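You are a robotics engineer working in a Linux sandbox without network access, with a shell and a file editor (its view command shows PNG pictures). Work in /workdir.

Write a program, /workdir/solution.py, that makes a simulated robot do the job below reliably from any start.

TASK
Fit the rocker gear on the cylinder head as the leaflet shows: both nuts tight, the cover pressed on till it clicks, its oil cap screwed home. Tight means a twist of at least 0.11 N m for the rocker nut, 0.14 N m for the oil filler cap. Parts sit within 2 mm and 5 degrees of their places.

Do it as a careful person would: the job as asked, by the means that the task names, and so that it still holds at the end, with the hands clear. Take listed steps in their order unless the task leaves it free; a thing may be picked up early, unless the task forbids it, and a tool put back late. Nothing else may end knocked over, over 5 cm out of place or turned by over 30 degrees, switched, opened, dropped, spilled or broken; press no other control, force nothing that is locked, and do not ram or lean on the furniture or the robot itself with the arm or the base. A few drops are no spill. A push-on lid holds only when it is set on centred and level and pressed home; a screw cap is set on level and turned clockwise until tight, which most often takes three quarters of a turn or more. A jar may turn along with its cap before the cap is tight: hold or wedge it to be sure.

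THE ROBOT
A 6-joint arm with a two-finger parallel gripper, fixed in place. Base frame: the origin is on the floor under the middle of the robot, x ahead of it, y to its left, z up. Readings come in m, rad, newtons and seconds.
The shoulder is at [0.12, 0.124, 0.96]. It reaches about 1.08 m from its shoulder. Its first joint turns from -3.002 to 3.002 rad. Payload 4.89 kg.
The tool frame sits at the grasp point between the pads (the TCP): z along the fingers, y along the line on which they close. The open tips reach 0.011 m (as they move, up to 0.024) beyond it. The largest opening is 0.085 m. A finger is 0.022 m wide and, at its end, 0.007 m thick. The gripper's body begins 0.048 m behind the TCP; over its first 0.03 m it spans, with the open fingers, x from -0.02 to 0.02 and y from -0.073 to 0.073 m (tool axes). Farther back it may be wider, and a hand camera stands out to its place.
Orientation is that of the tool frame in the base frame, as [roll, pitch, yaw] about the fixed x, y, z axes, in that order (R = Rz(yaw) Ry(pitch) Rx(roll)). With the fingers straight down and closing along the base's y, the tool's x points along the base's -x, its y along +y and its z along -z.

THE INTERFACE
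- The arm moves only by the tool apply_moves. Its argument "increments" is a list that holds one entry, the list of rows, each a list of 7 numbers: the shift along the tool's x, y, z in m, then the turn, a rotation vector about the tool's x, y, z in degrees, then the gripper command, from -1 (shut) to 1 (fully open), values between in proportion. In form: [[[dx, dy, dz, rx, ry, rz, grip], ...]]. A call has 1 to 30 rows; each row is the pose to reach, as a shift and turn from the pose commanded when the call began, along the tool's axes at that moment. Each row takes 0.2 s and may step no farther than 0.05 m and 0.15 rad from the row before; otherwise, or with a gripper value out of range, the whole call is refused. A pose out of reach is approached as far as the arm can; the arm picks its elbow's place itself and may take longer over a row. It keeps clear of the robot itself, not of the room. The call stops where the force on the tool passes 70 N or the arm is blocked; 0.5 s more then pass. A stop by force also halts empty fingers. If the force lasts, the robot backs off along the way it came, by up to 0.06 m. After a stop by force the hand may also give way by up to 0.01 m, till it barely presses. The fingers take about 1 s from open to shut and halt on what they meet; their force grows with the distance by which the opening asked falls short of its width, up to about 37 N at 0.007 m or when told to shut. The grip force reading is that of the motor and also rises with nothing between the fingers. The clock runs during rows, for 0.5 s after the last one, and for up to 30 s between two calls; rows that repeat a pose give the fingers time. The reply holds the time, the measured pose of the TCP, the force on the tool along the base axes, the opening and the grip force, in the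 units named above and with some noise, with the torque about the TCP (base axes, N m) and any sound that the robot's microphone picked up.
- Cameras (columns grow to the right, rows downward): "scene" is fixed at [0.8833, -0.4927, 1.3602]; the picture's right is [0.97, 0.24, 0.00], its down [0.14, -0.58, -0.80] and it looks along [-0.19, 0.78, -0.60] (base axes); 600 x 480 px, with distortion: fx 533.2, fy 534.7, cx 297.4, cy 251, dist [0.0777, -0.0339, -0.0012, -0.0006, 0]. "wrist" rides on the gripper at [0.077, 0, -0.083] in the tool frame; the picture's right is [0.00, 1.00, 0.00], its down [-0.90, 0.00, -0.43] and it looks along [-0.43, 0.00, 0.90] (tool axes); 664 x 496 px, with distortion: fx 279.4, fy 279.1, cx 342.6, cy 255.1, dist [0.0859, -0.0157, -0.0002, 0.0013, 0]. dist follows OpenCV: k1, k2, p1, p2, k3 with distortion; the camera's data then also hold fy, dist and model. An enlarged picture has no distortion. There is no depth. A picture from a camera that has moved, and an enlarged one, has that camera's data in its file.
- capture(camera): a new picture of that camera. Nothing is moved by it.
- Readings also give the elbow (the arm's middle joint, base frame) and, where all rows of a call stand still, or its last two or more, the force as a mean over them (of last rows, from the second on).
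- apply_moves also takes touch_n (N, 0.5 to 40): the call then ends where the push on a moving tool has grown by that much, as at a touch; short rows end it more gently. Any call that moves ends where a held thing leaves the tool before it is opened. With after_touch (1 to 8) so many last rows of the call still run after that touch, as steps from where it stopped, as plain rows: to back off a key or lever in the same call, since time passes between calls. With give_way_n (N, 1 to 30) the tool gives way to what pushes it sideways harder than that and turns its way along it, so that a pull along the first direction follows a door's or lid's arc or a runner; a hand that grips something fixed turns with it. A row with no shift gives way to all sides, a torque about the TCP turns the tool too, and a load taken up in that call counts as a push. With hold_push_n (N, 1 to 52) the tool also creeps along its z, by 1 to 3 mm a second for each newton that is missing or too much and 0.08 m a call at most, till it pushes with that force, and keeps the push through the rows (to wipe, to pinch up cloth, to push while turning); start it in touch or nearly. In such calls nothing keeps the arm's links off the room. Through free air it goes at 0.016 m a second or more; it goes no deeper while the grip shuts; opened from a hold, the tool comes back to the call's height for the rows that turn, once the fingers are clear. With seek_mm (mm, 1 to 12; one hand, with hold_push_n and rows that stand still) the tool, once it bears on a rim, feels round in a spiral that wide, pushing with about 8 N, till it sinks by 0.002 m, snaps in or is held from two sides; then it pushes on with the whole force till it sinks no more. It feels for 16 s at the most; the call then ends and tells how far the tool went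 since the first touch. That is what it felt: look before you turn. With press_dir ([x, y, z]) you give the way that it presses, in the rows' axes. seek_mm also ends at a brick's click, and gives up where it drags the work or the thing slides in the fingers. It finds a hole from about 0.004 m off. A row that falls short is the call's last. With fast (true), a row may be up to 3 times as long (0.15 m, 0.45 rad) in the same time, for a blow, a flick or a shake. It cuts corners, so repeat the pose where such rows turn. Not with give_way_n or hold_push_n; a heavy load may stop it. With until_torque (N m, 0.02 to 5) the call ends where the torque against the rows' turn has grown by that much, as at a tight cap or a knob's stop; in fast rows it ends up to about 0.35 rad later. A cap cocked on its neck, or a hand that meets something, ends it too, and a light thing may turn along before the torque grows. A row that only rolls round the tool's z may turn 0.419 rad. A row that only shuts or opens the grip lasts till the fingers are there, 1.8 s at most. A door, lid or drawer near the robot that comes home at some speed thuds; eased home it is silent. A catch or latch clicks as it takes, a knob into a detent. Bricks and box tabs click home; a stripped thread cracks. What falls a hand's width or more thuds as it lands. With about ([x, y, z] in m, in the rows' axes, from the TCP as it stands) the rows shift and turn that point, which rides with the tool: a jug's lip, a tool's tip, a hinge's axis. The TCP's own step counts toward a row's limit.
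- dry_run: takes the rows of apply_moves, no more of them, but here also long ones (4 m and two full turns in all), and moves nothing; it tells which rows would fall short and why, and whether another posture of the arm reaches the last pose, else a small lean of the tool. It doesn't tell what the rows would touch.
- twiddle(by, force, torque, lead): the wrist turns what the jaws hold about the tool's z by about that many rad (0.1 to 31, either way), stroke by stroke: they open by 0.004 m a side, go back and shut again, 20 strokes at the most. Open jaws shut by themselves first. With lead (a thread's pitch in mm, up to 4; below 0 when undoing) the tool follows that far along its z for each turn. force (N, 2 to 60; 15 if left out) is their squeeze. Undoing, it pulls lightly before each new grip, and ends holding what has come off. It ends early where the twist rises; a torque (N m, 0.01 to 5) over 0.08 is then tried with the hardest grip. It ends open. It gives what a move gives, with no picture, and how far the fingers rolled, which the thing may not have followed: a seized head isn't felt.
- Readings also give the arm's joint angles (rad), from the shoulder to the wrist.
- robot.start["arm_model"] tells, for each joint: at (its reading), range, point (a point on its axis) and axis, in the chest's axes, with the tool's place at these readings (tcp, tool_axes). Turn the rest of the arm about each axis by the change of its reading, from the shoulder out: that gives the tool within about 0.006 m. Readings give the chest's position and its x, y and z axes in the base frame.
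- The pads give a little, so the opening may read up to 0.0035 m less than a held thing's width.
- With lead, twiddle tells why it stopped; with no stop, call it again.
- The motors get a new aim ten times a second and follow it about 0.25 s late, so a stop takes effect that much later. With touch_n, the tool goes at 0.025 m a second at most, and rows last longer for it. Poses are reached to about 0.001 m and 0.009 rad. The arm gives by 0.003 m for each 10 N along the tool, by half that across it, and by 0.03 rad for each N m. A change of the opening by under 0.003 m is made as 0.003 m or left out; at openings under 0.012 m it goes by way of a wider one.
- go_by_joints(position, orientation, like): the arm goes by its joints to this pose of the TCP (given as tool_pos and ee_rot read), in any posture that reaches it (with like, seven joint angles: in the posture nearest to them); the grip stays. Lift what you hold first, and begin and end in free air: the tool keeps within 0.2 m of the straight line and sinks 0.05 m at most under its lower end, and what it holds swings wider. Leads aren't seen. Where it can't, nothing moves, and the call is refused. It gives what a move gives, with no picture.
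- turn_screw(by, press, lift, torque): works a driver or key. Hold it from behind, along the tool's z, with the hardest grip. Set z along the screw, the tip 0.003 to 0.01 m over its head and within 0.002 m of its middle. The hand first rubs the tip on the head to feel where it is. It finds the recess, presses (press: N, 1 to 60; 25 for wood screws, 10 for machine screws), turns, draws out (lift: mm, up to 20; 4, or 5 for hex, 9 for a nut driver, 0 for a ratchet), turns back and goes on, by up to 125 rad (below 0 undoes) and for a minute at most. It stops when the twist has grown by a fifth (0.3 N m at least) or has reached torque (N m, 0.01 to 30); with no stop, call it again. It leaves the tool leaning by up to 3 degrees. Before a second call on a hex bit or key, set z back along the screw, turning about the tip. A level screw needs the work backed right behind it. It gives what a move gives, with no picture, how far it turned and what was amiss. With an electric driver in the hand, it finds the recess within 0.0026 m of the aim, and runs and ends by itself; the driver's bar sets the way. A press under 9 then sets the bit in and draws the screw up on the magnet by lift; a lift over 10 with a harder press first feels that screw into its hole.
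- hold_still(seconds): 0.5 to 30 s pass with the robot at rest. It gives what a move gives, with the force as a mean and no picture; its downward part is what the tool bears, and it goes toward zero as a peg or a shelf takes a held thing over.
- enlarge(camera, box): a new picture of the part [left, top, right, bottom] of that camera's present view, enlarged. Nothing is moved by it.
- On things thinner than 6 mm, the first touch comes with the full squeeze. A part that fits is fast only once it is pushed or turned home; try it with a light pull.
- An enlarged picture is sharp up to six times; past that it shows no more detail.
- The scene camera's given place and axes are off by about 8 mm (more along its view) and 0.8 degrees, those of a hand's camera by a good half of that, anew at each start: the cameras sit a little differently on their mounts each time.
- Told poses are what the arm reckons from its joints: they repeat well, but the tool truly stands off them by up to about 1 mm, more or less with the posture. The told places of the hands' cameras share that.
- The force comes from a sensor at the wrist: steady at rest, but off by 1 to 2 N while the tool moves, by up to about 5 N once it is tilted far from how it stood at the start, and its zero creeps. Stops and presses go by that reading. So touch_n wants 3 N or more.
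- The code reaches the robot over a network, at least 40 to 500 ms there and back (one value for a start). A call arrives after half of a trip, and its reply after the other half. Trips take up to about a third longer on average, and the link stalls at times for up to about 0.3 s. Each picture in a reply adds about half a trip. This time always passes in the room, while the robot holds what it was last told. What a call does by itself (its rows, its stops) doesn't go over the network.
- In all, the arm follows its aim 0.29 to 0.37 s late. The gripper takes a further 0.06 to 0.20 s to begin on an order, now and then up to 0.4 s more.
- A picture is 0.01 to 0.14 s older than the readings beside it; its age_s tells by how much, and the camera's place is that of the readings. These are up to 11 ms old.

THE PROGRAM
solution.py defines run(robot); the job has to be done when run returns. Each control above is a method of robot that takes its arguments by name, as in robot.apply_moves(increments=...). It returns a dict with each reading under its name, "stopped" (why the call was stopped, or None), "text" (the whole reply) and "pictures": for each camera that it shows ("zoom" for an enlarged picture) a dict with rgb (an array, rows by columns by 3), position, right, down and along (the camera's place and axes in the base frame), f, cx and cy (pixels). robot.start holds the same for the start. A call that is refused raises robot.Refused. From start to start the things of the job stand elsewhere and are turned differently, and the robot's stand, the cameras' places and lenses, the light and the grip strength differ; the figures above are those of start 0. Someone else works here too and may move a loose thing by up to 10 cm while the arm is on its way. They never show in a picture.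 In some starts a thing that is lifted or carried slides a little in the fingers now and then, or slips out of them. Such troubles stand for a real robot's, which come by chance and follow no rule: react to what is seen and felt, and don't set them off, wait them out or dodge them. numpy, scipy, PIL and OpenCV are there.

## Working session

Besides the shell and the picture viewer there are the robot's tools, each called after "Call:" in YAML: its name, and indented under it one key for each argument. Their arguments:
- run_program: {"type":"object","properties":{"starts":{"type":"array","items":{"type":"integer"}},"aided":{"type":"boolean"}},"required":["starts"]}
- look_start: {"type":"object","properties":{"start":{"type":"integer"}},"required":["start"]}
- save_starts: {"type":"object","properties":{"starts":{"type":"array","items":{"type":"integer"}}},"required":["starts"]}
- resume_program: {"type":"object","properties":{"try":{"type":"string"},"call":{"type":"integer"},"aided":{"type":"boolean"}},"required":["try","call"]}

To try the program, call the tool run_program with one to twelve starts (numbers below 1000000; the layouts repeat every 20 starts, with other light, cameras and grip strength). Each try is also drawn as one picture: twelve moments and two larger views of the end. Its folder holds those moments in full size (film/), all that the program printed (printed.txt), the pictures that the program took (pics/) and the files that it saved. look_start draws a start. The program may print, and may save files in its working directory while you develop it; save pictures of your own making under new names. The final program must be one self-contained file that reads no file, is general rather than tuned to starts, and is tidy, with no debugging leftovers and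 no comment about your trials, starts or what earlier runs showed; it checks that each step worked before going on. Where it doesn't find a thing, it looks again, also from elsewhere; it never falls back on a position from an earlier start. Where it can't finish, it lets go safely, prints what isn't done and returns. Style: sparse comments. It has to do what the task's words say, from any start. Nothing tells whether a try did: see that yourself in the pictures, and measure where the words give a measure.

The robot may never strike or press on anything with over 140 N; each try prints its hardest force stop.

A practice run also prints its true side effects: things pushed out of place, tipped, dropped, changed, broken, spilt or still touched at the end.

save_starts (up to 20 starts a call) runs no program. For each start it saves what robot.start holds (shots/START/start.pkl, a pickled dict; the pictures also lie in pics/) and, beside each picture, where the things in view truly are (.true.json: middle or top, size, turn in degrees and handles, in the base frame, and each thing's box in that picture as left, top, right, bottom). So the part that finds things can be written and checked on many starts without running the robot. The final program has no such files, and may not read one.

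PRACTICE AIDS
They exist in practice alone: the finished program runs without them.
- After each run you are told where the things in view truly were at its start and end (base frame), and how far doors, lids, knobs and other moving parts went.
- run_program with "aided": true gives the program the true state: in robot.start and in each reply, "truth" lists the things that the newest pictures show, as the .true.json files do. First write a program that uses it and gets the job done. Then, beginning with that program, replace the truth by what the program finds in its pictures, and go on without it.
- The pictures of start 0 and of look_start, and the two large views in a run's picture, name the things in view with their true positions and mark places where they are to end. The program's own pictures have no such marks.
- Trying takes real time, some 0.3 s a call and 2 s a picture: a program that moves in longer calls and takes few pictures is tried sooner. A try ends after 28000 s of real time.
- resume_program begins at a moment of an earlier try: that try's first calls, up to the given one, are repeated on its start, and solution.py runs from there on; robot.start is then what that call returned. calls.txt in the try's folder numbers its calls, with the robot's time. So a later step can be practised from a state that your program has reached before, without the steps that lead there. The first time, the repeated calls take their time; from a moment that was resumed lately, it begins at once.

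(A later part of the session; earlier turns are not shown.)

```bash
cd /workdir; cat src/a_geom.py src/b_parts.py
```

```text
"""Fits the rocker gear on the cylinder head: guide plate, pushrods, rocker arms, pivot balls,
nuts, gasket, cover and oil cap. Parts are found by fitting edge models to the pictures."""
from collections import namedtuple
from functools import lru_cache

import cv2
import numpy as np
from scipy.spatial.transform import Rotation

MM = 1e-3
UP = np.array([0.0, 0.0, 1.0])
rad = np.radians
norm = np.linalg.norm


# ---------------------------------------------------------------- poses

def unit(v):
    return v / max(norm(v), 1e-12)


def turn(v):
    return cv2.Rodrigues(np.asarray(v, float))[0]


def turn_of(R):
    return Rotation.from_matrix(R).as_rotvec()


def pose(p=(0, 0, 0), R=None):
    T = np.eye(4)
    T[:3, 3] = p
    if R is not None:
        T[:3, :3] = R
    return T


def flat(x, y, z, yaw=0.0):
    return pose((x, y, z), turn((0, 0, yaw)))


def mm(x, y, z, yaw=0.0):
    return flat(x * MM, y * MM, z * MM, yaw)


def inv(T):
    return pose(-T[:3, :3].T @ T[:3, 3], T[:3, :3].T)


def apply(T, points):
    return np.asarray(points) @ T[:3, :3].T + T[:3, 3]


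def moved(T, shift):
    return pose(T[:3, 3] + shift, T[:3, :3])


def nudged(T, x):
    """T shifted by x[:3] and turned about its own origin by x[3:], both in the outer axes."""
    return pose(T[:3, 3] + x[:3], turn(x[3:6]) @ T[:3, :3])


def gap(A, B):
    return np.r_[B[:3, 3] - A[:3, 3], turn_of(B[:3, :3] @ A[:3, :3].T)]


def yaw_of(T):
    return np.arctan2(T[1, 0] - T[0, 1], T[0, 0] + T[1, 1])


def tilt_of(T):
    return np.arccos(np.clip(T[2, 2], -1, 1))


def angle(a, b):
    return np.arctan2(norm(np.cross(a, b)), a @ b)


def wrap(a, period=2 * np.pi):
    return (a + period / 2) % period - period / 2


def swing(a, b):
    """The least turn that takes direction a to direction b."""
    axis = np.cross(a, b)
    if norm(axis) < 1e-9 and a @ b < 0:
        axis = np.cross(a, (0.6, 0.64, 0.48))
    return turn(unit(axis) * angle(a, b))


# ---------------------------------------------------------------- solids (drawn in mm)

def disc(r, x=0, y=0, n=32):
    a = np.arange(n) * 2 * np.pi / n
    r = r * (1 + (np.pi / n) ** 2 / 3)
    return np.c_[x + r * np.cos(a), y + r * np.sin(a)]


def oblong(w, h, r=0, x=0, y=0):
    a = np.linspace(0, np.pi / 2, 6 if r else 1)
    return np.vstack([np.c_[x + sx * (w / 2 - r) + r * np.cos(a + k * np.pi / 2),
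                            y + sy * (h / 2 - r) + r * np.sin(a + k * np.pi / 2)]
                      for k, (sx, sy) in enumerate(((1, 1), (-1, 1), (-1, -1), (1, -1)))])


def hexagon(flats, x=0, y=0):
    a = np.arange(6) * np.pi / 3
    return np.c_[x + flats / 3 ** 0.5 * np.cos(a), y + flats / 3 ** 0.5 * np.sin(a)]


class Solid:
    """A convex outline drawn out from z0 to z1. `show` names the edges that pictures show:
    t top, b bottom, s sides."""

    def __init__(self, outline, z0, z1, show="ts", top=None, holes=(), frame=None):
        top = outline if top is None else top
        frame = np.eye(4) if frame is None else frame
        self.low = apply(frame, np.c_[outline, np.full(len(outline), z0)] * MM)
        self.high = apply(frame, np.c_[top, np.full(len(top), z1)] * MM)
        side = np.cross(np.roll(self.low, -1, 0) - self.low, self.high - self.low)
        self.side = side / norm(side, axis=1)[:, None]
        axis = frame[:3, 2]
        self.normals = np.vstack([self.side, axis, -axis])
        self.offsets = np.r_[(self.side * self.low).sum(1), axis @ self.high[0], -axis @ self.low[0]]
        corners = np.r_[self.low, self.high]
        self.least, self.most = corners.min(0), corners.max(0)
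        self.middle, self.radius = (self.least + self.most) / 2, norm(self.most - self.least) / 2
        self.show, self.holes = show, list(holes)

    def span(self, points, rays, grow):
        room = self.offsets + grow - points @ self.normals.T
        rate = rays @ self.normals.T
        t = room / np.where(np.abs(rate) < 1e-12, 1e-12, rate)
        return np.where(rate < 0, t, -np.inf).max(1), np.where(rate >= 0, t, np.inf).min(1)

    def blocks(self, points, rays, grow):
        hit = np.zeros(len(points), bool)
        d = self.middle - points
        along = np.clip((d * rays).sum(1) / (rays * rays).sum(1), 0, 1)
        near = np.flatnonzero(norm(d - along[:, None] * rays, axis=1) < self.radius + grow)
        if len(near):
            t0, t1 = self.span(points[near], rays[near], grow)
            t0, t1 = np.maximum(t0, 0), np.minimum(t1, 1)
            inside = t0 < t1
            for hole in self.holes:
                h0, h1 = hole.span(points[near], rays[near], abs(grow))
                inside &= ~((h0 <= t0) & (h1 >= t1))
            hit[near] = inside
        return hit

    def distance(self, points):
        d = (points @ self.normals.T - self.offsets).max(1)
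        for hole in self.holes:
            d = np.maximum(d, -(points @ hole.normals[:-2].T - hole.offsets[:-2]).max(1))
        return d

    def skin(self, step):
        """Points all over the surface, about step apart."""
        def between(a, b):
            return np.linspace(a, b, int(np.ceil(norm(b - a, axis=-1).max() / step)) + 1)

        rings = np.r_[between(self.low, self.high),
                      between(self.low, self.low * 0 + self.low.mean(0)),
                      between(self.high, self.high * 0 + self.high.mean(0))]
        points = between(rings, np.roll(rings, 1, 1)).reshape(-1, 3)
        points = points[np.unique(np.round(points / step * 1.5), axis=0, return_index=True)[1]]
        points = np.r_[points, self.low, self.high]
        return points[self.distance(points) < 1e-5]


class Model:
    def __init__(self, *solids, step=1.0, halo=-0.15):
        self.solids, self.step, self.halo = solids, step * MM, halo * MM
        edges = []
        for solid in solids:
            for s in [solid] + solid.holes:
                none = np.zeros((len(s.low), 6))
                for key, ring in (("t", s.high), ("b", s.low)):
                    if key in s.show:
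                        edges.append(np.c_[ring, np.roll(ring, -1, 0), none])
                if "s" in s.show:
                    edges.append(np.c_[s.low, s.high, s.side, np.roll(s.side, 1, 0)])
        edges = np.vstack(edges) if edges else np.zeros((0, 12))
        self.a, self.b, self.n1, self.n2 = np.split(edges, 4, axis=1)
        self.sharp = (self.n1 * self.n2).sum(1) < 0.8
        self.length = norm(self.b - self.a, axis=1)
        self.corners = np.vstack([np.vstack([s.low, s.high]) for s in solids])
        self.middle = (self.corners.min(0) + self.corners.max(0)) / 2
        self.radius = norm(self.corners - self.middle, axis=1).max()

    def hides(self, points, eye, grow=-0.15 * MM):
        hidden = np.zeros(len(points), bool)
        for solid in self.solids:
            rest = np.flatnonzero(~hidden)
            hidden[rest] = solid.blocks(points[rest], eye - points[rest], grow)
        return hidden

    def distance(self, points, far):
        """Each point's distance from the model, or far where it is more than that."""
        d = np.full(len(points), far)
        for solid in self.solids:
            near = ((points > solid.least - far) & (points < solid.most + far)).all(1)
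            if near.any():
                d[near] = np.minimum(d[near], solid.distance(points[near]))
        return d

    @lru_cache(None)
    def skin(self, step=4.0):
        return np.vstack([solid.skin(step * MM) for solid in self.solids])

    def edge_points(self, eye, step=None):
        """Points on the edges that are seen from eye, and the edges' directions there."""
        ray = eye - self.a
        drawn = np.flatnonzero(self.sharp | ((ray * self.n1).sum(1) * (ray * self.n2).sum(1) < 0))
        ends = np.cumsum(self.length[drawn])
        step = step or self.step
        at = np.arange(step / 2, ends[-1], step)
        k = np.searchsorted(ends, at)
        edge = drawn[k]
        share = 1 - (ends[k] - at) / self.length[edge]
        way = self.b[edge] - self.a[edge]
        points = self.a[edge] + share[:, None] * way
        seen = ~self.hides(points, eye)
        self.picked = edge[seen], share[seen]
        return points[seen], (way / self.length[edge, None])[seen]


# ---------------------------------------------------------------- the things and the hand

SIDEWAYS = pose(R=np.array([[0, 0, 1], [1, 0, 0], [0, 1, 0.0]]))
STUD_TOP, RIM_TOP, BOARD_THICKNESS = 116, 71, 12


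def head_model():
    solids = [Solid(oblong(160, 132, 8), 0, 8, "t"), Solid(oblong(112, 98, 10), 8, 60, "t"),
              Solid(oblong(92, 78, 7), 60, RIM_TOP, "tb", holes=[Solid(oblong(86, 72, 4), 60, RIM_TOP, "t")]),
              Solid(oblong(12, 40, 0, 0, -65), 26, 40, "")]
    for x in (-22, 22):
        solids += [Solid(disc(3.8, x, 3), 66, STUD_TOP - 1, "s"),
                   Solid(disc(3.8, x, 3), STUD_TOP - 1, STUD_TOP, "t", top=disc(2.8, x, 3)),
                   Solid(disc(7.4, x, 3), 60, 65.8, "t"),
                   Solid(disc(11, x, -21), 85, 87.5, "t"), Solid(disc(10, x, -21, 12), 60, 85, ""),
                   Solid(disc(3.1, x, -21), 87.5, 94, "t"), Solid(disc(4, x, 23), 59, 60.01, "t"),
                   Solid(oblong(11.7, 4.6, 0, x, 30.6), 60, 65.7, "t")]
    return Model(*solids, step=2)


def board_model():
    solids = [Solid(oblong(730, 340), -BOARD_THICKNESS, 0, "t"), Solid(oblong(730, 10, 0, 0, 165), 0, 18, "t")]
    solids += [Solid(oblong(28, 28, 2, x, -105), 0, 30, "t") for x in (-300, -245)]
    solids += [Solid(disc(7, x, -20, 12), 0, 8, "") for x in (150, 210)]
    solids += [Solid(oblong(8, 44, 0, -165 + x, -105), 0, 10, "") for x in (-11, 11)]
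    solids += [Solid(oblong(8, 109, 0, -225 + x, 45), 0, 10, "") for x in (-28, 28)]
    return Model(*solids, step=6)


def arm_model():
    wall = np.array([(-28.8, 2.8), (25, 2.8), (25, 12.8), (11.2, 16.5), (-8.5, 16.5), (-28.8, 7.5)])
    return Model(Solid(oblong(16.7, 54, 0, 0, -2), 2.8, 5.05, "t", holes=[Solid(disc(4.35), 2.8, 5.05, "tb")]),
                 Solid(wall, 8.37, 10, "tb", frame=SIDEWAYS), Solid(wall, -10, -8.37, "tb", frame=SIDEWAYS),
                 Solid(oblong(16.7, 2.1, 0, 0, 23.95), 5.05, 12.5, "t"),
                 Solid(disc(5.2, 0, 18), 5.05, 9, "tb", top=disc(2, 0, 18)),
                 Solid(oblong(16, 10, 0, 0, 20), 0, 2.8, ""), Solid(oblong(16, 10, 0, 0, -24), 0, 2.8, ""), step=0.8)


def cover_model():
    return Model(Solid(oblong(111, 97, 14), 0, 2, "t"), Solid(oblong(97, 83, 7), 2, 64, "bs"),
                 Solid(oblong(97, 83, 7), 64, 66.8, "s", top=oblong(94.7, 80.7, 6)),
                 Solid(oblong(94.7, 80.7, 6), 66.8, 68, "s", top=oblong(89, 75, 3)),
                 Solid(disc(14.9), 68, 83, "sb"),
                 Solid(disc(14.9), 83, 84, "t", top=disc(14.1), holes=[Solid(disc(11.6), 83, 84, "t")]),
                 *[Solid(oblong(66, 3, 0, 0, y), 68, 69, "t") for y in (-27, 27)], step=1.5)


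HEAD, BOARD = head_model(), board_model()
ROOM = Model(Solid(oblong(3000, 3000), -200, -BOARD_THICKNESS, ""),
             Solid(oblong(900, 300, 0, 0, 338), -BOARD_THICKNESS, 270, "", top=oblong(900, 300, 0, 0, 535)))
PLATE = Model(Solid(oblong(64, 38, 5), 0, 3, "tb",
                    holes=[Solid(disc(4.25, x, y), 0, 3, "tb") for x in (-22, 22) for y in (-10, 10)]),
              Solid(oblong(3.8, 29.7, 1), 3, 18, "bs"),
              Solid(oblong(3.8, 29.7, 1), 18, 19, "t", top=oblong(1.8, 27.7, 0.3)))
ROD = Model(Solid(disc(2.9), 0, 0.6, "b", top=disc(3.47)), Solid(disc(3.47), 0.6, 79.4, "s"),
            Solid(disc(3.47), 79.4, 80, "t", top=disc(2.9)), step=0.7)
ARM = arm_model()
BALL = Model(Solid(disc(7.5), 3, 10, "ts", holes=[Solid(disc(4.25), 3, 10, "t")]),
             Solid(disc(5.5), 0, 3, "", top=disc(7.5)), step=0.5)
NUT = Model(Solid(hexagon(16), 3, 19, "tsb", holes=[Solid(disc(4.3), 0, 19, "t")]),
            Solid(disc(6.9), 0, 3, "bs", holes=[Solid(disc(4.3), 0, 19, "b")]), step=0.6)
GASKET = Model(Solid(oblong(111.3, 97.3, 14), 0, 3, "tb", holes=[Solid(oblong(93.2, 79.2, 5), 0, 3, "tb")]), step=2)
COVER = cover_model()
CAP = Model(Solid(disc(19.2), 0, 16, "sb"), Solid(disc(19.2), 16, 16.8, "t", top=disc(17.9)))


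def tip_of(opening):
    """How far the fingertips reach beyond the TCP."""
    return (np.sqrt(57.15 ** 2 - (opening / MM / 2 - 5.3) ** 2) - 32.9) * MM


@lru_cache(None)
def hand_model(opening_mm):
    o, t = opening_mm / 2, tip_of(opening_mm * MM) / MM
    solids = []
    for s in (-1, 1):
        def strip(width, y0, y1):
            return oblong(width, y1 - y0, 0, 0, s * (y0 + y1) / 2)

        solids += [Solid(strip(22, o, o + 6.5), t - 37, t, ""), Solid(strip(15, o + 6.5, o + 13), t - 37, t - 6, ""),
                   Solid(strip(28, o, o + 13), t - 50, t - 37, ""),
                   Solid(strip(15, o + 13, o + 26), t - 43, t - 37, "", top=strip(15, o + 13, o + 16)),
                   Solid(strip(28, 42, 63 + o / 4), -72 - o / 3, t - 43, "", top=strip(28, o + 13, o + 27)),
                   Solid(strip(38, 6, 20), -78, t - 50, "", top=strip(30, o, o + 13))]
    solids += [Solid(oblong(42, 82), -80, -47, "", top=oblong(40, 46)), Solid(disc(40, n=12), -260, -80, ""),
               Solid(oblong(26, 34, 0, -41, 0), -120, -79, ""), Solid(oblong(34, 28, 0, 83, 0), -112, -77, ""),
               Solid(oblong(40, 14, 0, 55, 0), -122, -98, "")]
    return Model(*solids, halo=1.0)


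@lru_cache(None)
def hand_skin(opening_mm):
    return np.vstack([s.skin(4 * MM if s.radius < 25 * MM else 9 * MM if s.radius < 80 * MM else 25 * MM)
                      for s in hand_model(opening_mm).solids])


Grasp = namedtuple("Grasp", "tool width lean cost")


def grasps(point, headings, width, depths, cost=0.0, leans=range(-170, 181, 10)):
    """Tool poses in a part's frame. The pads close on point along each heading, lean about that
    line, and reach depth beyond the point."""
    found = []
    for heading in rad(headings):
        across = np.array([np.cos(heading), np.sin(heading), 0])
        for lean in leans:
            along = turn(across * rad(lean)) @ -UP
            for k, depth in enumerate(depths):
                place = np.array(point) * MM + along * (depth * MM - tip_of(width * MM))
                found.append(Grasp(pose(place, np.c_[np.cross(across, along), across, along]), width * MM,
                                   lean, cost + 0.25 * k + 0.5 * min(abs(lean), 50) / 30))
    return found


class Kind:
    """turns: how often the part repeats about its axis, 0 if it is round. rests: the turns that
    lay it on a side or upside down."""

    def __init__(self, name, model, turns, grips, rests=()):
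        self.name, self.model, self.turns, self.grasps = name, model, turns, grips
        self.rests = [turn(rad(r)) for r in ((0, 0, 0),) + tuple(rests)]


ALL_ROUND = range(0, 360, 15)
ON_SIDE, UPSIDE_DOWN = (90, 0, 0), (180, 0, 0)
KINDS = {kind.name: kind for kind in (
    Kind("guide plate", PLATE, 2, [g for y in (-5, 5) for g in grasps((0, y, 13), (0, 180), 3.8, (5, 2))]),
    Kind("pushrod", ROD, 0, grasps((0, 0, 72), ALL_ROUND, 7, (4, 2)), [ON_SIDE]),
    Kind("rocker arm", ARM, 1, [g for y in (0, -7, 7, -14, 14)
                                for g in grasps((0, y, 10), (0, 180), 20, (5, 2, 0), abs(y) / 20)]),
    Kind("pivot ball", BALL, 0, grasps((0, 0, 7), ALL_ROUND, 15, (2.5,))),
    Kind("rocker nut", NUT, 6, grasps((0, 0, 12), range(30, 360, 60), 16, (5, 2, 0))
         + grasps((0, 0, 12), range(0, 360, 60), 18.4, (4, 2, 0), 1.0, [a for a in range(-170, 181, 10) if a]),
         [ON_SIDE, UPSIDE_DOWN]),
    Kind("gasket", GASKET, 2, [g for y in (-44.1, 44.1) for g in grasps((0, y, 1.5), (90, 270), 9, (1.5,), 0, [0])]),
    Kind("rocker cover", COVER, 2, grasps((0, 0, 78), ALL_ROUND, 29.8, (6, 4, 2), 0, range(-40, 41, 5))),
    Kind("oil cap", CAP, 0, grasps((0, 0, 10), ALL_ROUND, 38.6, (5, 2, 0)), [UPSIDE_DOWN]))}
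```

```bash
cd /workdir; cat src/c_view.py src/d_arm.py; cat dev/build.sh; ls dev runs
```

```text
# ---------------------------------------------------------------- pictures and edge fitting

def hidden(points, eye, things):
    hid = np.zeros(len(points), bool)
    for model, place in things:
        if hid.all():
            break
        back = inv(place)
        rest, origin = apply(back, points[~hid]), apply(back, eye)
        centre = rest.mean(0)
        ray = origin - centre
        nearest = centre + ray * np.clip((model.middle - centre) @ ray / (ray @ ray), 0, 1)
        if norm(nearest - model.middle) < model.radius + norm(rest - centre, axis=1).max():
            hid[~hid] = model.hides(rest, origin, model.halo)
    return hid


class View:
    """A picture with its camera; `mount` corrects the camera's told pose."""

    def __init__(self, picture, mount=None):
        self.rgb = picture["rgb"]
        self.size = np.array(self.rgb.shape[1::-1])
        axes = np.array([picture["right"], picture["down"], picture["along"]], float).T
        self.told = pose(picture["position"], Rotation.from_matrix(axes).as_matrix())
        self.f = np.array([picture["f"], picture.get("fy", picture["f"])])
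        self.c = np.array([picture["cx"], picture["cy"]])
        self.dist = np.array(picture.get("dist", np.zeros(5)), float)
        self.tool, self.hand = None, []
        self.slopes, self.maps = {}, {}
        self.correct(np.eye(4) if mount is None else mount)

    def correct(self, mount):
        self.T = self.told @ mount
        self.eye = self.T[:3, 3]

    def project(self, points, T=None):
        T = self.T if T is None else T
        q = (np.asarray(points) - T[:3, 3]) @ T[:3, :3]
        xy = q[..., :2] / np.maximum(q[..., 2:], 1e-3)
        if self.dist.any():
            k1, k2, p1, p2, _ = self.dist
            x, y = xy[..., 0], xy[..., 1]
            r2 = np.minimum(x * x + y * y, 3.0)
            k = 1 + k1 * r2 + k2 * r2 * r2
            xy = np.stack([x * k + 2 * p1 * x * y + p2 * (r2 + 2 * x * x),
                           y * k + p1 * (r2 + 2 * y * y) + 2 * p2 * x * y], -1)
        return xy * self.f + self.c

    def rays(self, pixels):
        xy = (np.asarray(pixels, float).reshape(-1, 1, 2) - self.c) / self.f
        if self.dist.any():
            xy = cv2.undistortPoints(xy, np.eye(3), self.dist)
        return np.c_[xy[:, 0], np.ones(len(xy))] @ self.T[:3, :3].T

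    def on_level(self, pixels, z):
        rays = self.rays(pixels)
        return self.eye + rays * ((z - self.eye[2]) / np.minimum(rays[:, 2], -1e-3))[:, None]

    def within(self, pixels, border=3):
        return ((pixels > border) & (pixels < self.size - 1 - border)).all(-1)

    def scale(self, point):
        return self.f[0] / max((point - self.eye) @ self.T[:3, 2], 0.02)

    def slope(self, blur):
        """Colour gradients of the picture's logarithm, scaled so that a step gives its height."""
        if blur not in self.slopes:
            image = np.log(cv2.GaussianBlur(self.rgb.astype(np.float32), (0, 0), blur) + 25)
            gain = 2.5 * np.hypot(blur, 0.9) / 8
            self.slopes[blur] = [cv2.Sobel(image, cv2.CV_32F, k, 1 - k) * np.float32(gain) for k in (1, 0)]
        return self.slopes[blur]

    def edge_strength(self, pixels, normals, blur):
        """How strong an edge runs square to the normals at the pixels (points by steps by 2)."""
        gx, gy = (cv2.remap(g, pixels.astype(np.float32), None, cv2.INTER_LINEAR) for g in self.slope(blur))
        nx, ny = normals[:, 0, None, None], normals[:, 1, None, None]
        across = norm(gx * nx + gy * ny, axis=-1)
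        along = norm(gy * nx - gx * ny, axis=-1)
        return across, across * np.clip(1.15 - 1.6 * along / (across + 1e-6), 0, 1)

    def outline(self, model, T, others=(), step=None):
        """The model's visible edge points with their pixels and their normals in the picture."""
        points, ways = model.edge_points(apply(inv(T), self.eye), step)
        world = apply(T, points)
        pixels = self.project(world)
        keep = self.within(pixels)
        keep[keep] = ~hidden(world[keep], self.eye, list(others) + self.hand)
        ahead = self.project(world + 1e-4 * ways @ T[:3, :3].T) - pixels
        length = norm(ahead, axis=1)
        keep &= length > 0.3e-4 * self.scale(apply(T, model.middle))
        self.kept = keep
        return points[keep], pixels[keep], ahead[keep][:, ::-1] * (1, -1) / length[keep, None]

    def match(self, model, T, reach, others=()):
        """For each edge point, the nearest good edge in the picture within reach (m)."""
        scale = self.scale(apply(T, model.middle))
        reach = max(reach * scale, 2.5)
        blur = 0.8 if reach < 9 else 1.5 if reach < 22 else 2.5
        points, pixels, normals = self.outline(model, T, others, max(model.step, 2.5 / scale))
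        if not len(points):
            return points, pixels, normals, np.zeros(0), np.zeros(0)
        steps = np.linspace(-reach, reach, 2 * int(min(reach * 1.5, 24)) + 1)
        raw, good = self.edge_strength(pixels[:, None] + steps[:, None] * normals[:, None], normals, blur)
        peak = (raw[:, 1:-1] >= raw[:, :-2]) & (raw[:, 1:-1] > raw[:, 2:])
        good = good[:, 1:-1]
        merit = peak * good / (good + 0.15) * np.exp(-1.2 * (steps[1:-1] / reach) ** 2)
        k, rows = merit.argmax(1), np.arange(len(points))
        before, at, after = raw[rows, k], raw[rows, k + 1], raw[rows, k + 2]
        fine = np.clip(0.5 * (before - after) / np.minimum(before - 2 * at + after, -1e-9), -0.5, 0.5)
        offset = steps[k + 1] + fine * (steps[1] - steps[0])
        weight = np.clip((good[rows, k] - 0.03) / 0.09, 0, 1) * peak[rows, k]
        return points, pixels + offset[:, None] * normals, normals / scale, weight, offset / scale

    def edge_maps(self, shrink):
        """For eight directions, where edges run that way, in the picture made smaller by shrink."""
        if shrink not in self.maps:
            size = np.round(self.size / shrink).astype(int)
            image = cv2.resize(self.rgb.astype(np.float32), tuple(size), interpolation=cv2.INTER_AREA)
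            image = np.log(cv2.GaussianBlur(image, (0, 0), 0.6) + 25)
            gx, gy = (cv2.Scharr(image, cv2.CV_32F, k, 1 - k) / 14 for k in (1, 0))
            a, b = (gx * gx - gy * gy).sum(2), (2 * gx * gy).sum(2)
            height, way = np.sqrt(np.hypot(a, b)), np.arctan2(b, a)
            height = np.maximum(height - 0.5 * cv2.blur(height, (5, 5)) - 0.015, 0)
            height = height / (height + 0.06)
            maps = np.zeros((8, size[1] + 2, size[0] + 2), np.float32)
            for k in range(8):
                m = height * np.maximum(np.cos(way - k * np.pi / 4), 0).astype(np.float32) ** 2
                m = cv2.GaussianBlur(cv2.dilate(m, np.ones((3, 3))), (0, 0), 0.9)
                maps[k, 1:-1, 1:-1] = m - 0.6 * cv2.blur(m, (17, 17))
            self.maps[shrink] = maps, size / self.size
        return self.maps[shrink]

    def slide(self, model, T, shifts, grain, others):
        """The summed edge evidence for the model at each shift, and the number of points summed."""
        middle = apply(T, model.middle)
        maps, zoom = self.edge_maps(max(1.0, round(grain * self.scale(middle) / 0.75) / 2))
        _, pixels, normals = self.outline(model, T, others, max(model.length.sum() / 260, grain))
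        moves = np.rint((self.project(middle + shifts) - self.project(middle)) * zoom).astype(int)
        pixels = np.rint((pixels + 0.5) * zoom + 0.5).astype(int)
        way = np.rint(np.arctan2(normals[:, 1], normals[:, 0]) * 8 / np.pi).astype(int) % 8
        u = np.clip(pixels[:, 0, None] + moves[:, 0], 0, maps.shape[2] - 1)
        v = np.clip(pixels[:, 1, None] + moves[:, 1], 0, maps.shape[1] - 1)
        return maps[way[:, None], v, u].sum(0), len(pixels)


Fit = namedtuple("Fit", "T quality points")


def spread(shift, tilt, axes=np.eye(3)):
    """A pose's weight as a guess, from its errors along (mm) and about (degrees) the axes."""
    W = np.zeros((6, 6))
    W[:3, :3] = axes @ np.diag((np.ones(3) * shift * MM) ** -2.0) @ axes.T
    W[3:, 3:] = axes @ np.diag(rad(np.ones(3) * tilt) ** -2.0) @ axes.T
    return W


FREE = spread(20, 30)


def edge_equations(view, model, T, reach, others):
    points, targets, normals, weight, offset = view.match(model, T, reach, others)
    world = apply(T, points)
    pixels = view.project(world)
    pull = np.stack([((view.project(world + d) - pixels) * normals).sum(1) for d in np.eye(3) * 1e-5], 1) / 1e-5
    near = max(0.25 * MM, 1.0 / view.scale(apply(T, model.middle)))
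    good = (weight * np.exp(-0.5 * (offset / near) ** 2)).sum()
    return world, pull, offset, weight * min(1, 300 / max(len(points), 1)), good


def solve(J, offset, weight, reach, W, away):
    x = np.zeros(J.shape[1])
    for _ in range(4):
        w = weight / (1 + ((J @ x - offset) / (0.4 * reach)) ** 2) ** 2 / (0.2 * MM + 0.3 * reach) ** 2
        x = np.linalg.solve(J.T @ (J * w[:, None]) + W, J.T @ (w * offset) + W @ away)
    return x


def fit(model, T, views, W=FREE, others=(), reaches=(2, 1.4, 1, 0.7, 0.5, 0.4), guess=None):
    """Moves the model till its edges lie on those in the pictures; guess pulls with weight W."""
    guess = T if guess is None else guess
    for reach in np.array(reaches) * MM:
        world, pull, offset, weight, good = zip(*[edge_equations(v, model, T, reach, others) for v in views])
        world, pull, offset, weight = map(np.concatenate, (world, pull, offset, weight))
        J = np.c_[pull, np.cross(world - T[:3, 3], pull)]
        T = nudged(T, solve(J, offset, weight, reach, W, gap(T, guess)))
    return Fit(T, sum(good) / max(len(world), 25), len(world))


def fit_mount(things, views, mount, reaches, free=None):
    """Fits the camera's true place on its mount to known things; with the weight `free`, the
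    first thing's pose too."""
    things = list(things)
    start = things[0][1]
    W = np.zeros((12, 12))
    W[:6, :6], W[6:, 6:] = spread(0.01, 0.001) if free is None else free, spread(10, 1)
    for reach in np.array(reaches) * MM:
        rows, quality = [], []
        for view in views:
            view.correct(mount)
            for k, (model, T) in enumerate(things):
                world, pull, offset, weight, good = edge_equations(view, model, T, reach, things[:k] + things[k + 1:])
                axes = view.told[:3, :3]
                rows.append(np.c_[pull * (k == 0), np.cross(world - T[:3, 3], pull) * (k == 0),
                                  -pull @ axes, -np.cross(world - view.eye, pull) @ axes, offset, weight])
                if k == 0:
                    quality.append(good / max(len(world), 25))
        rows = np.vstack(rows)
        x = solve(rows[:, :12], rows[:, 12], rows[:, 13], reach, W,
                  np.r_[gap(things[0][1], start), gap(mount, np.eye(4))])
        things[0], mount = (things[0][0], nudged(things[0][1], x[:6])), nudged(mount, x[6:])
    for view in views:
        view.correct(mount)
    return mount, things[0][1], quality


def grid(x, y, z, step, axes=np.eye(3)):
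    """Shifts of up to x, y, z mm along the axes."""
    spans = [np.arange(-int(r / s), int(r / s) + 1) * s for r, s in zip((x, y, z), np.ones(3) * step)]
    return np.stack(np.meshgrid(*spans), -1).reshape(-1, 3) * MM @ axes.T


def search(model, poses, views, shifts, grain, others=(), keep=4):
    """The best of the poses, each at the shift where the pictures bear it out most."""
    found = []
    for T in poses:
        sums, counts = zip(*[view.slide(model, T, shifts, grain * MM, others) for view in views])
        score = sum(sums) / (sum(counts) + 12 * len(views))
        found.append((score.max(), moved(T, shifts[score.argmax()])))
    return sorted(found, key=lambda f: -f[0])[:keep]


# ---------------------------------------------------------------- the arm

class Trouble(Exception):
    pass


class Dropped(Trouble):
    pass


CAMERA = pose((0.077, 0, -0.083), turn((0, -np.arcsin(0.43), 0)) @ turn((0, 0, np.pi / 2)))
WIDEST = 0.085
ROLL_LIMIT = 2.9
Posture = namedtuple("Posture", "stretch roll level joints")


class Arm:
    def __init__(self, robot):
        self.robot = robot
        model = robot.start["arm_model"]
        point, axis = np.array(model["point"]) + robot.start["chest position"], np.array(model["axis"])
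        self.base = point[0]
        self.upper, self.fore = (norm(np.cross(point[b] - point[a], axis[1])) for a, b in ((1, 3), (3, 4)))
        self.side = (point[5] - point[0]) @ axis[1]
        self.wrist = abs((point[6] - point[5]) @ axis[5])
        self.hand = (np.add(model["tcp"], robot.start["chest position"]) - point[5]) @ axis[6]
        self.grip, self.holding = 1.0, False
        self.mount, self.scene_mount = np.eye(4), np.eye(4)
        self.lens, self.scene_lens = (View(robot.start["pictures"][name]) for name in ("wrist", "scene"))
        self.read(robot.start)
        self.aim = self.tool
        self.bias = self.lens.told[:3, 3] - (self.tool @ CAMERA)[:3, 3]

    def read(self, reply):
        self.reply = reply
        self.tool = pose(reply["tool_pos"], Rotation.from_euler("xyz", reply["ee_rot"]).as_matrix())
        self.force, self.opening = np.array(reply["force"]), reply["opening"]
        return reply

    def posture(self, T):
        """For tool poses: the share of the arm's length that they need, the last joint's angle, the
        tool's x where that angle is zero, and the places of the wrist's joints."""
        z = T[..., :3, 2]
        knuckle = T[..., :3, 3] - self.hand * z
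        d = knuckle - self.base
        reach = np.maximum(np.hypot(d[..., 0], d[..., 1]), self.side)
        heading = np.arctan2(d[..., 1], d[..., 0]) - np.arcsin(self.side / reach)
        hinge = np.stack([-np.sin(heading), np.cos(heading), 0 * heading], -1)
        level = np.cross(hinge, z)
        level = level / np.maximum(norm(level, axis=-1, keepdims=True), 1e-9)
        wrist = knuckle + self.wrist * level
        stretch = norm(wrist - self.side * hinge - self.base, axis=-1) / (self.upper + self.fore)
        roll = np.arctan2(-(T[..., :3, 1] * level).sum(-1), (T[..., :3, 0] * level).sum(-1))
        return Posture(stretch, roll, level, np.stack([knuckle, wrist, wrist - self.side * hinge], -2))

    def strain(self, T):
        """What a tool pose costs; infinite where the arm can't take it."""
        stretch, roll, _, _ = self.posture(T)
        lean = np.arccos(np.clip(-T[..., 2, 2], -1, 1))
        cost = (0.6 * lean ** 2 + 0.03 * roll ** 2 + np.maximum(np.abs(roll) - 2.6, 0)
                + 25 * np.maximum(stretch - 0.965, 0))
        return np.where((stretch < 0.992) & (stretch > 0.25) & (np.abs(roll) < ROLL_LIMIT) & (lean < rad(56)), cost, np.inf)

    def rolled(self, place, z, roll):
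        level = self.posture(pose(place, np.c_[z, z, z])).level
        x = turn(z * roll) @ level
        return pose(place, np.c_[x, np.cross(z, x), z])

    def within_reach(self, T):
        """T, drawn towards the robot as far as the arm needs."""
        inward = unit((self.base - T[:3, 3]) * (1, 1, 0))
        for _ in range(200):
            if self.posture(T).stretch < 0.994:
                break
            T = moved(T, inward * 0.003)
        return T

    def line(self, A, B, step=0.04):
        """Poses from A to B, turning the way that the last joint allows."""
        roll_a, roll_b = self.posture(A).roll, self.posture(B).roll
        lean = turn_of(swing(A[:3, 2], B[:3, 2]))
        count = int(np.ceil(max(norm(B[:3, 3] - A[:3, 3]) / step, (abs(roll_b - roll_a) + norm(lean)) / 0.13, 1)))
        while True:
            poses = [self.rolled(A[:3, 3] + s * (B[:3, 3] - A[:3, 3]), turn(s * lean) @ A[:3, 2],
                                 roll_a + s * (roll_b - roll_a)) for s in np.arange(1, count + 1) / count]
            if max(norm(gap(a, b)[3:]) for a, b in zip([A] + poses, poses)) < 0.145:
                return poses
            count += 1 + count // 8

    def follow(self, poses, **options):
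        """Sends the poses as rows. Returns whether a touch or a twist that was asked for ended it."""
        for k in range(0, len(poses), 30):
            steps = [inv(self.aim) @ T for T in poses[k:k + 30]]
            rows = [[float(v) for v in (*S[:3, 3], *np.degrees(turn_of(S[:3, :3])), self.grip)] for S in steps]
            reply = self.read(self.robot.apply_moves(increments=[rows], **options))
            self.aim = poses[k:k + 30][-1]
            off = gap(self.aim, self.tool)
            if reply["stopped"] or "hold_push_n" in options or "out of reach" in reply["text"]:
                self.aim = self.tool
            elif norm(self.force) < 4:
                self.aim = nudged(self.aim, 0.3 * off)
            why = reply["stopped"] or ""
            if self.holding and ("left" in why or "slip" in why or "lost" in why):
                self.holding = False
                raise Dropped("the part left the fingers")
            if "as was asked" in why:
                return True
            if "hold_push_n" not in options and (why or "out of reach" in reply["text"]):
                raise Trouble("the arm was stopped: " + (why or "out of reach"))
        return False

    def go(self, *targets, step=0.04, rest=1, **options):
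        poses = [self.aim]
        for T in targets:
            poses += [self.within_reach(P) for P in self.line(poses[-1], T, step)]
        return self.follow(poses[1:] + poses[-1:] * rest, **options)

    def shift(self, by, **options):
        return self.go(moved(self.aim, by), **options)

    def align(self, T, point, within=0.25 * MM, tries=5):
        """Goes to T, and corrects till the given point of the tool is right across the upright."""
        self.go(T, step=0.01, rest=2)
        for _ in range(tries):
            off = apply(T, point) - apply(self.tool, point)
            if norm(off[:2]) < within:
                break
            self.shift(0.8 * off, rest=2)

    def jaws(self, opening):
        self.grip = float(np.clip(2 * opening / WIDEST - 1, -1, 1))
        self.follow([self.aim] * 3)

    def call(self, name, **arguments):
        reply = self.read(getattr(self.robot, name)(**arguments))
        self.aim = self.tool
        return reply

    def picture(self, points=None, camera="wrist", most=6):
        """A picture, enlarged to show the points if they are given."""
        wrist = camera == "wrist"
        lens, mount = (self.lens, self.mount) if wrist else (self.scene_lens, self.scene_mount)
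        reply = None
        if points is not None:
            pixels = lens.project(points, (self.tool @ CAMERA if wrist else lens.told) @ mount)
            low, high = np.clip(pixels.min(0), 0, lens.size), np.clip(pixels.max(0), 0, lens.size)
            half = lens.size / 2 * max(((high - low) / lens.size).max() * 1.06, 1 / most)
            if half[0] < 0.42 * lens.size[0]:
                middle = np.clip((low + high) / 2, half, lens.size - half)
                reply = self.robot.enlarge(camera=camera, box=[int(v) for v in (*(middle - half), *(middle + half))])
        reply = reply or self.robot.capture(camera=camera)
        if "tool_pos" in reply:
            self.read(reply)
        view = View(reply["pictures"].get("zoom") or reply["pictures"][camera])
        view.tool = self.tool
        if wrist:
            self.bias = 0.85 * self.bias + 0.15 * (view.told[:3, 3] - (self.tool @ CAMERA)[:3, 3])
            view.told = moved(view.told, -self.bias)
            view.tool = view.told @ inv(CAMERA)
        view.hand = [(hand_model(round(self.opening / MM)), view.tool)]
        view.correct(mount)
        return view
#!/bin/bash
# usage: dev/build.sh [extra dev files...]
cd /workdir; cat src/[a-z]_*.py "$@" > solution.py; python3 -m py_compile solution.py && wc -l solution.py
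dev:
base0.py
build.sh
dims.py
lay.py
mont.py
show.py
t_servo.py

runs:
002_start0
003_start0
004_start0
005_start0
```

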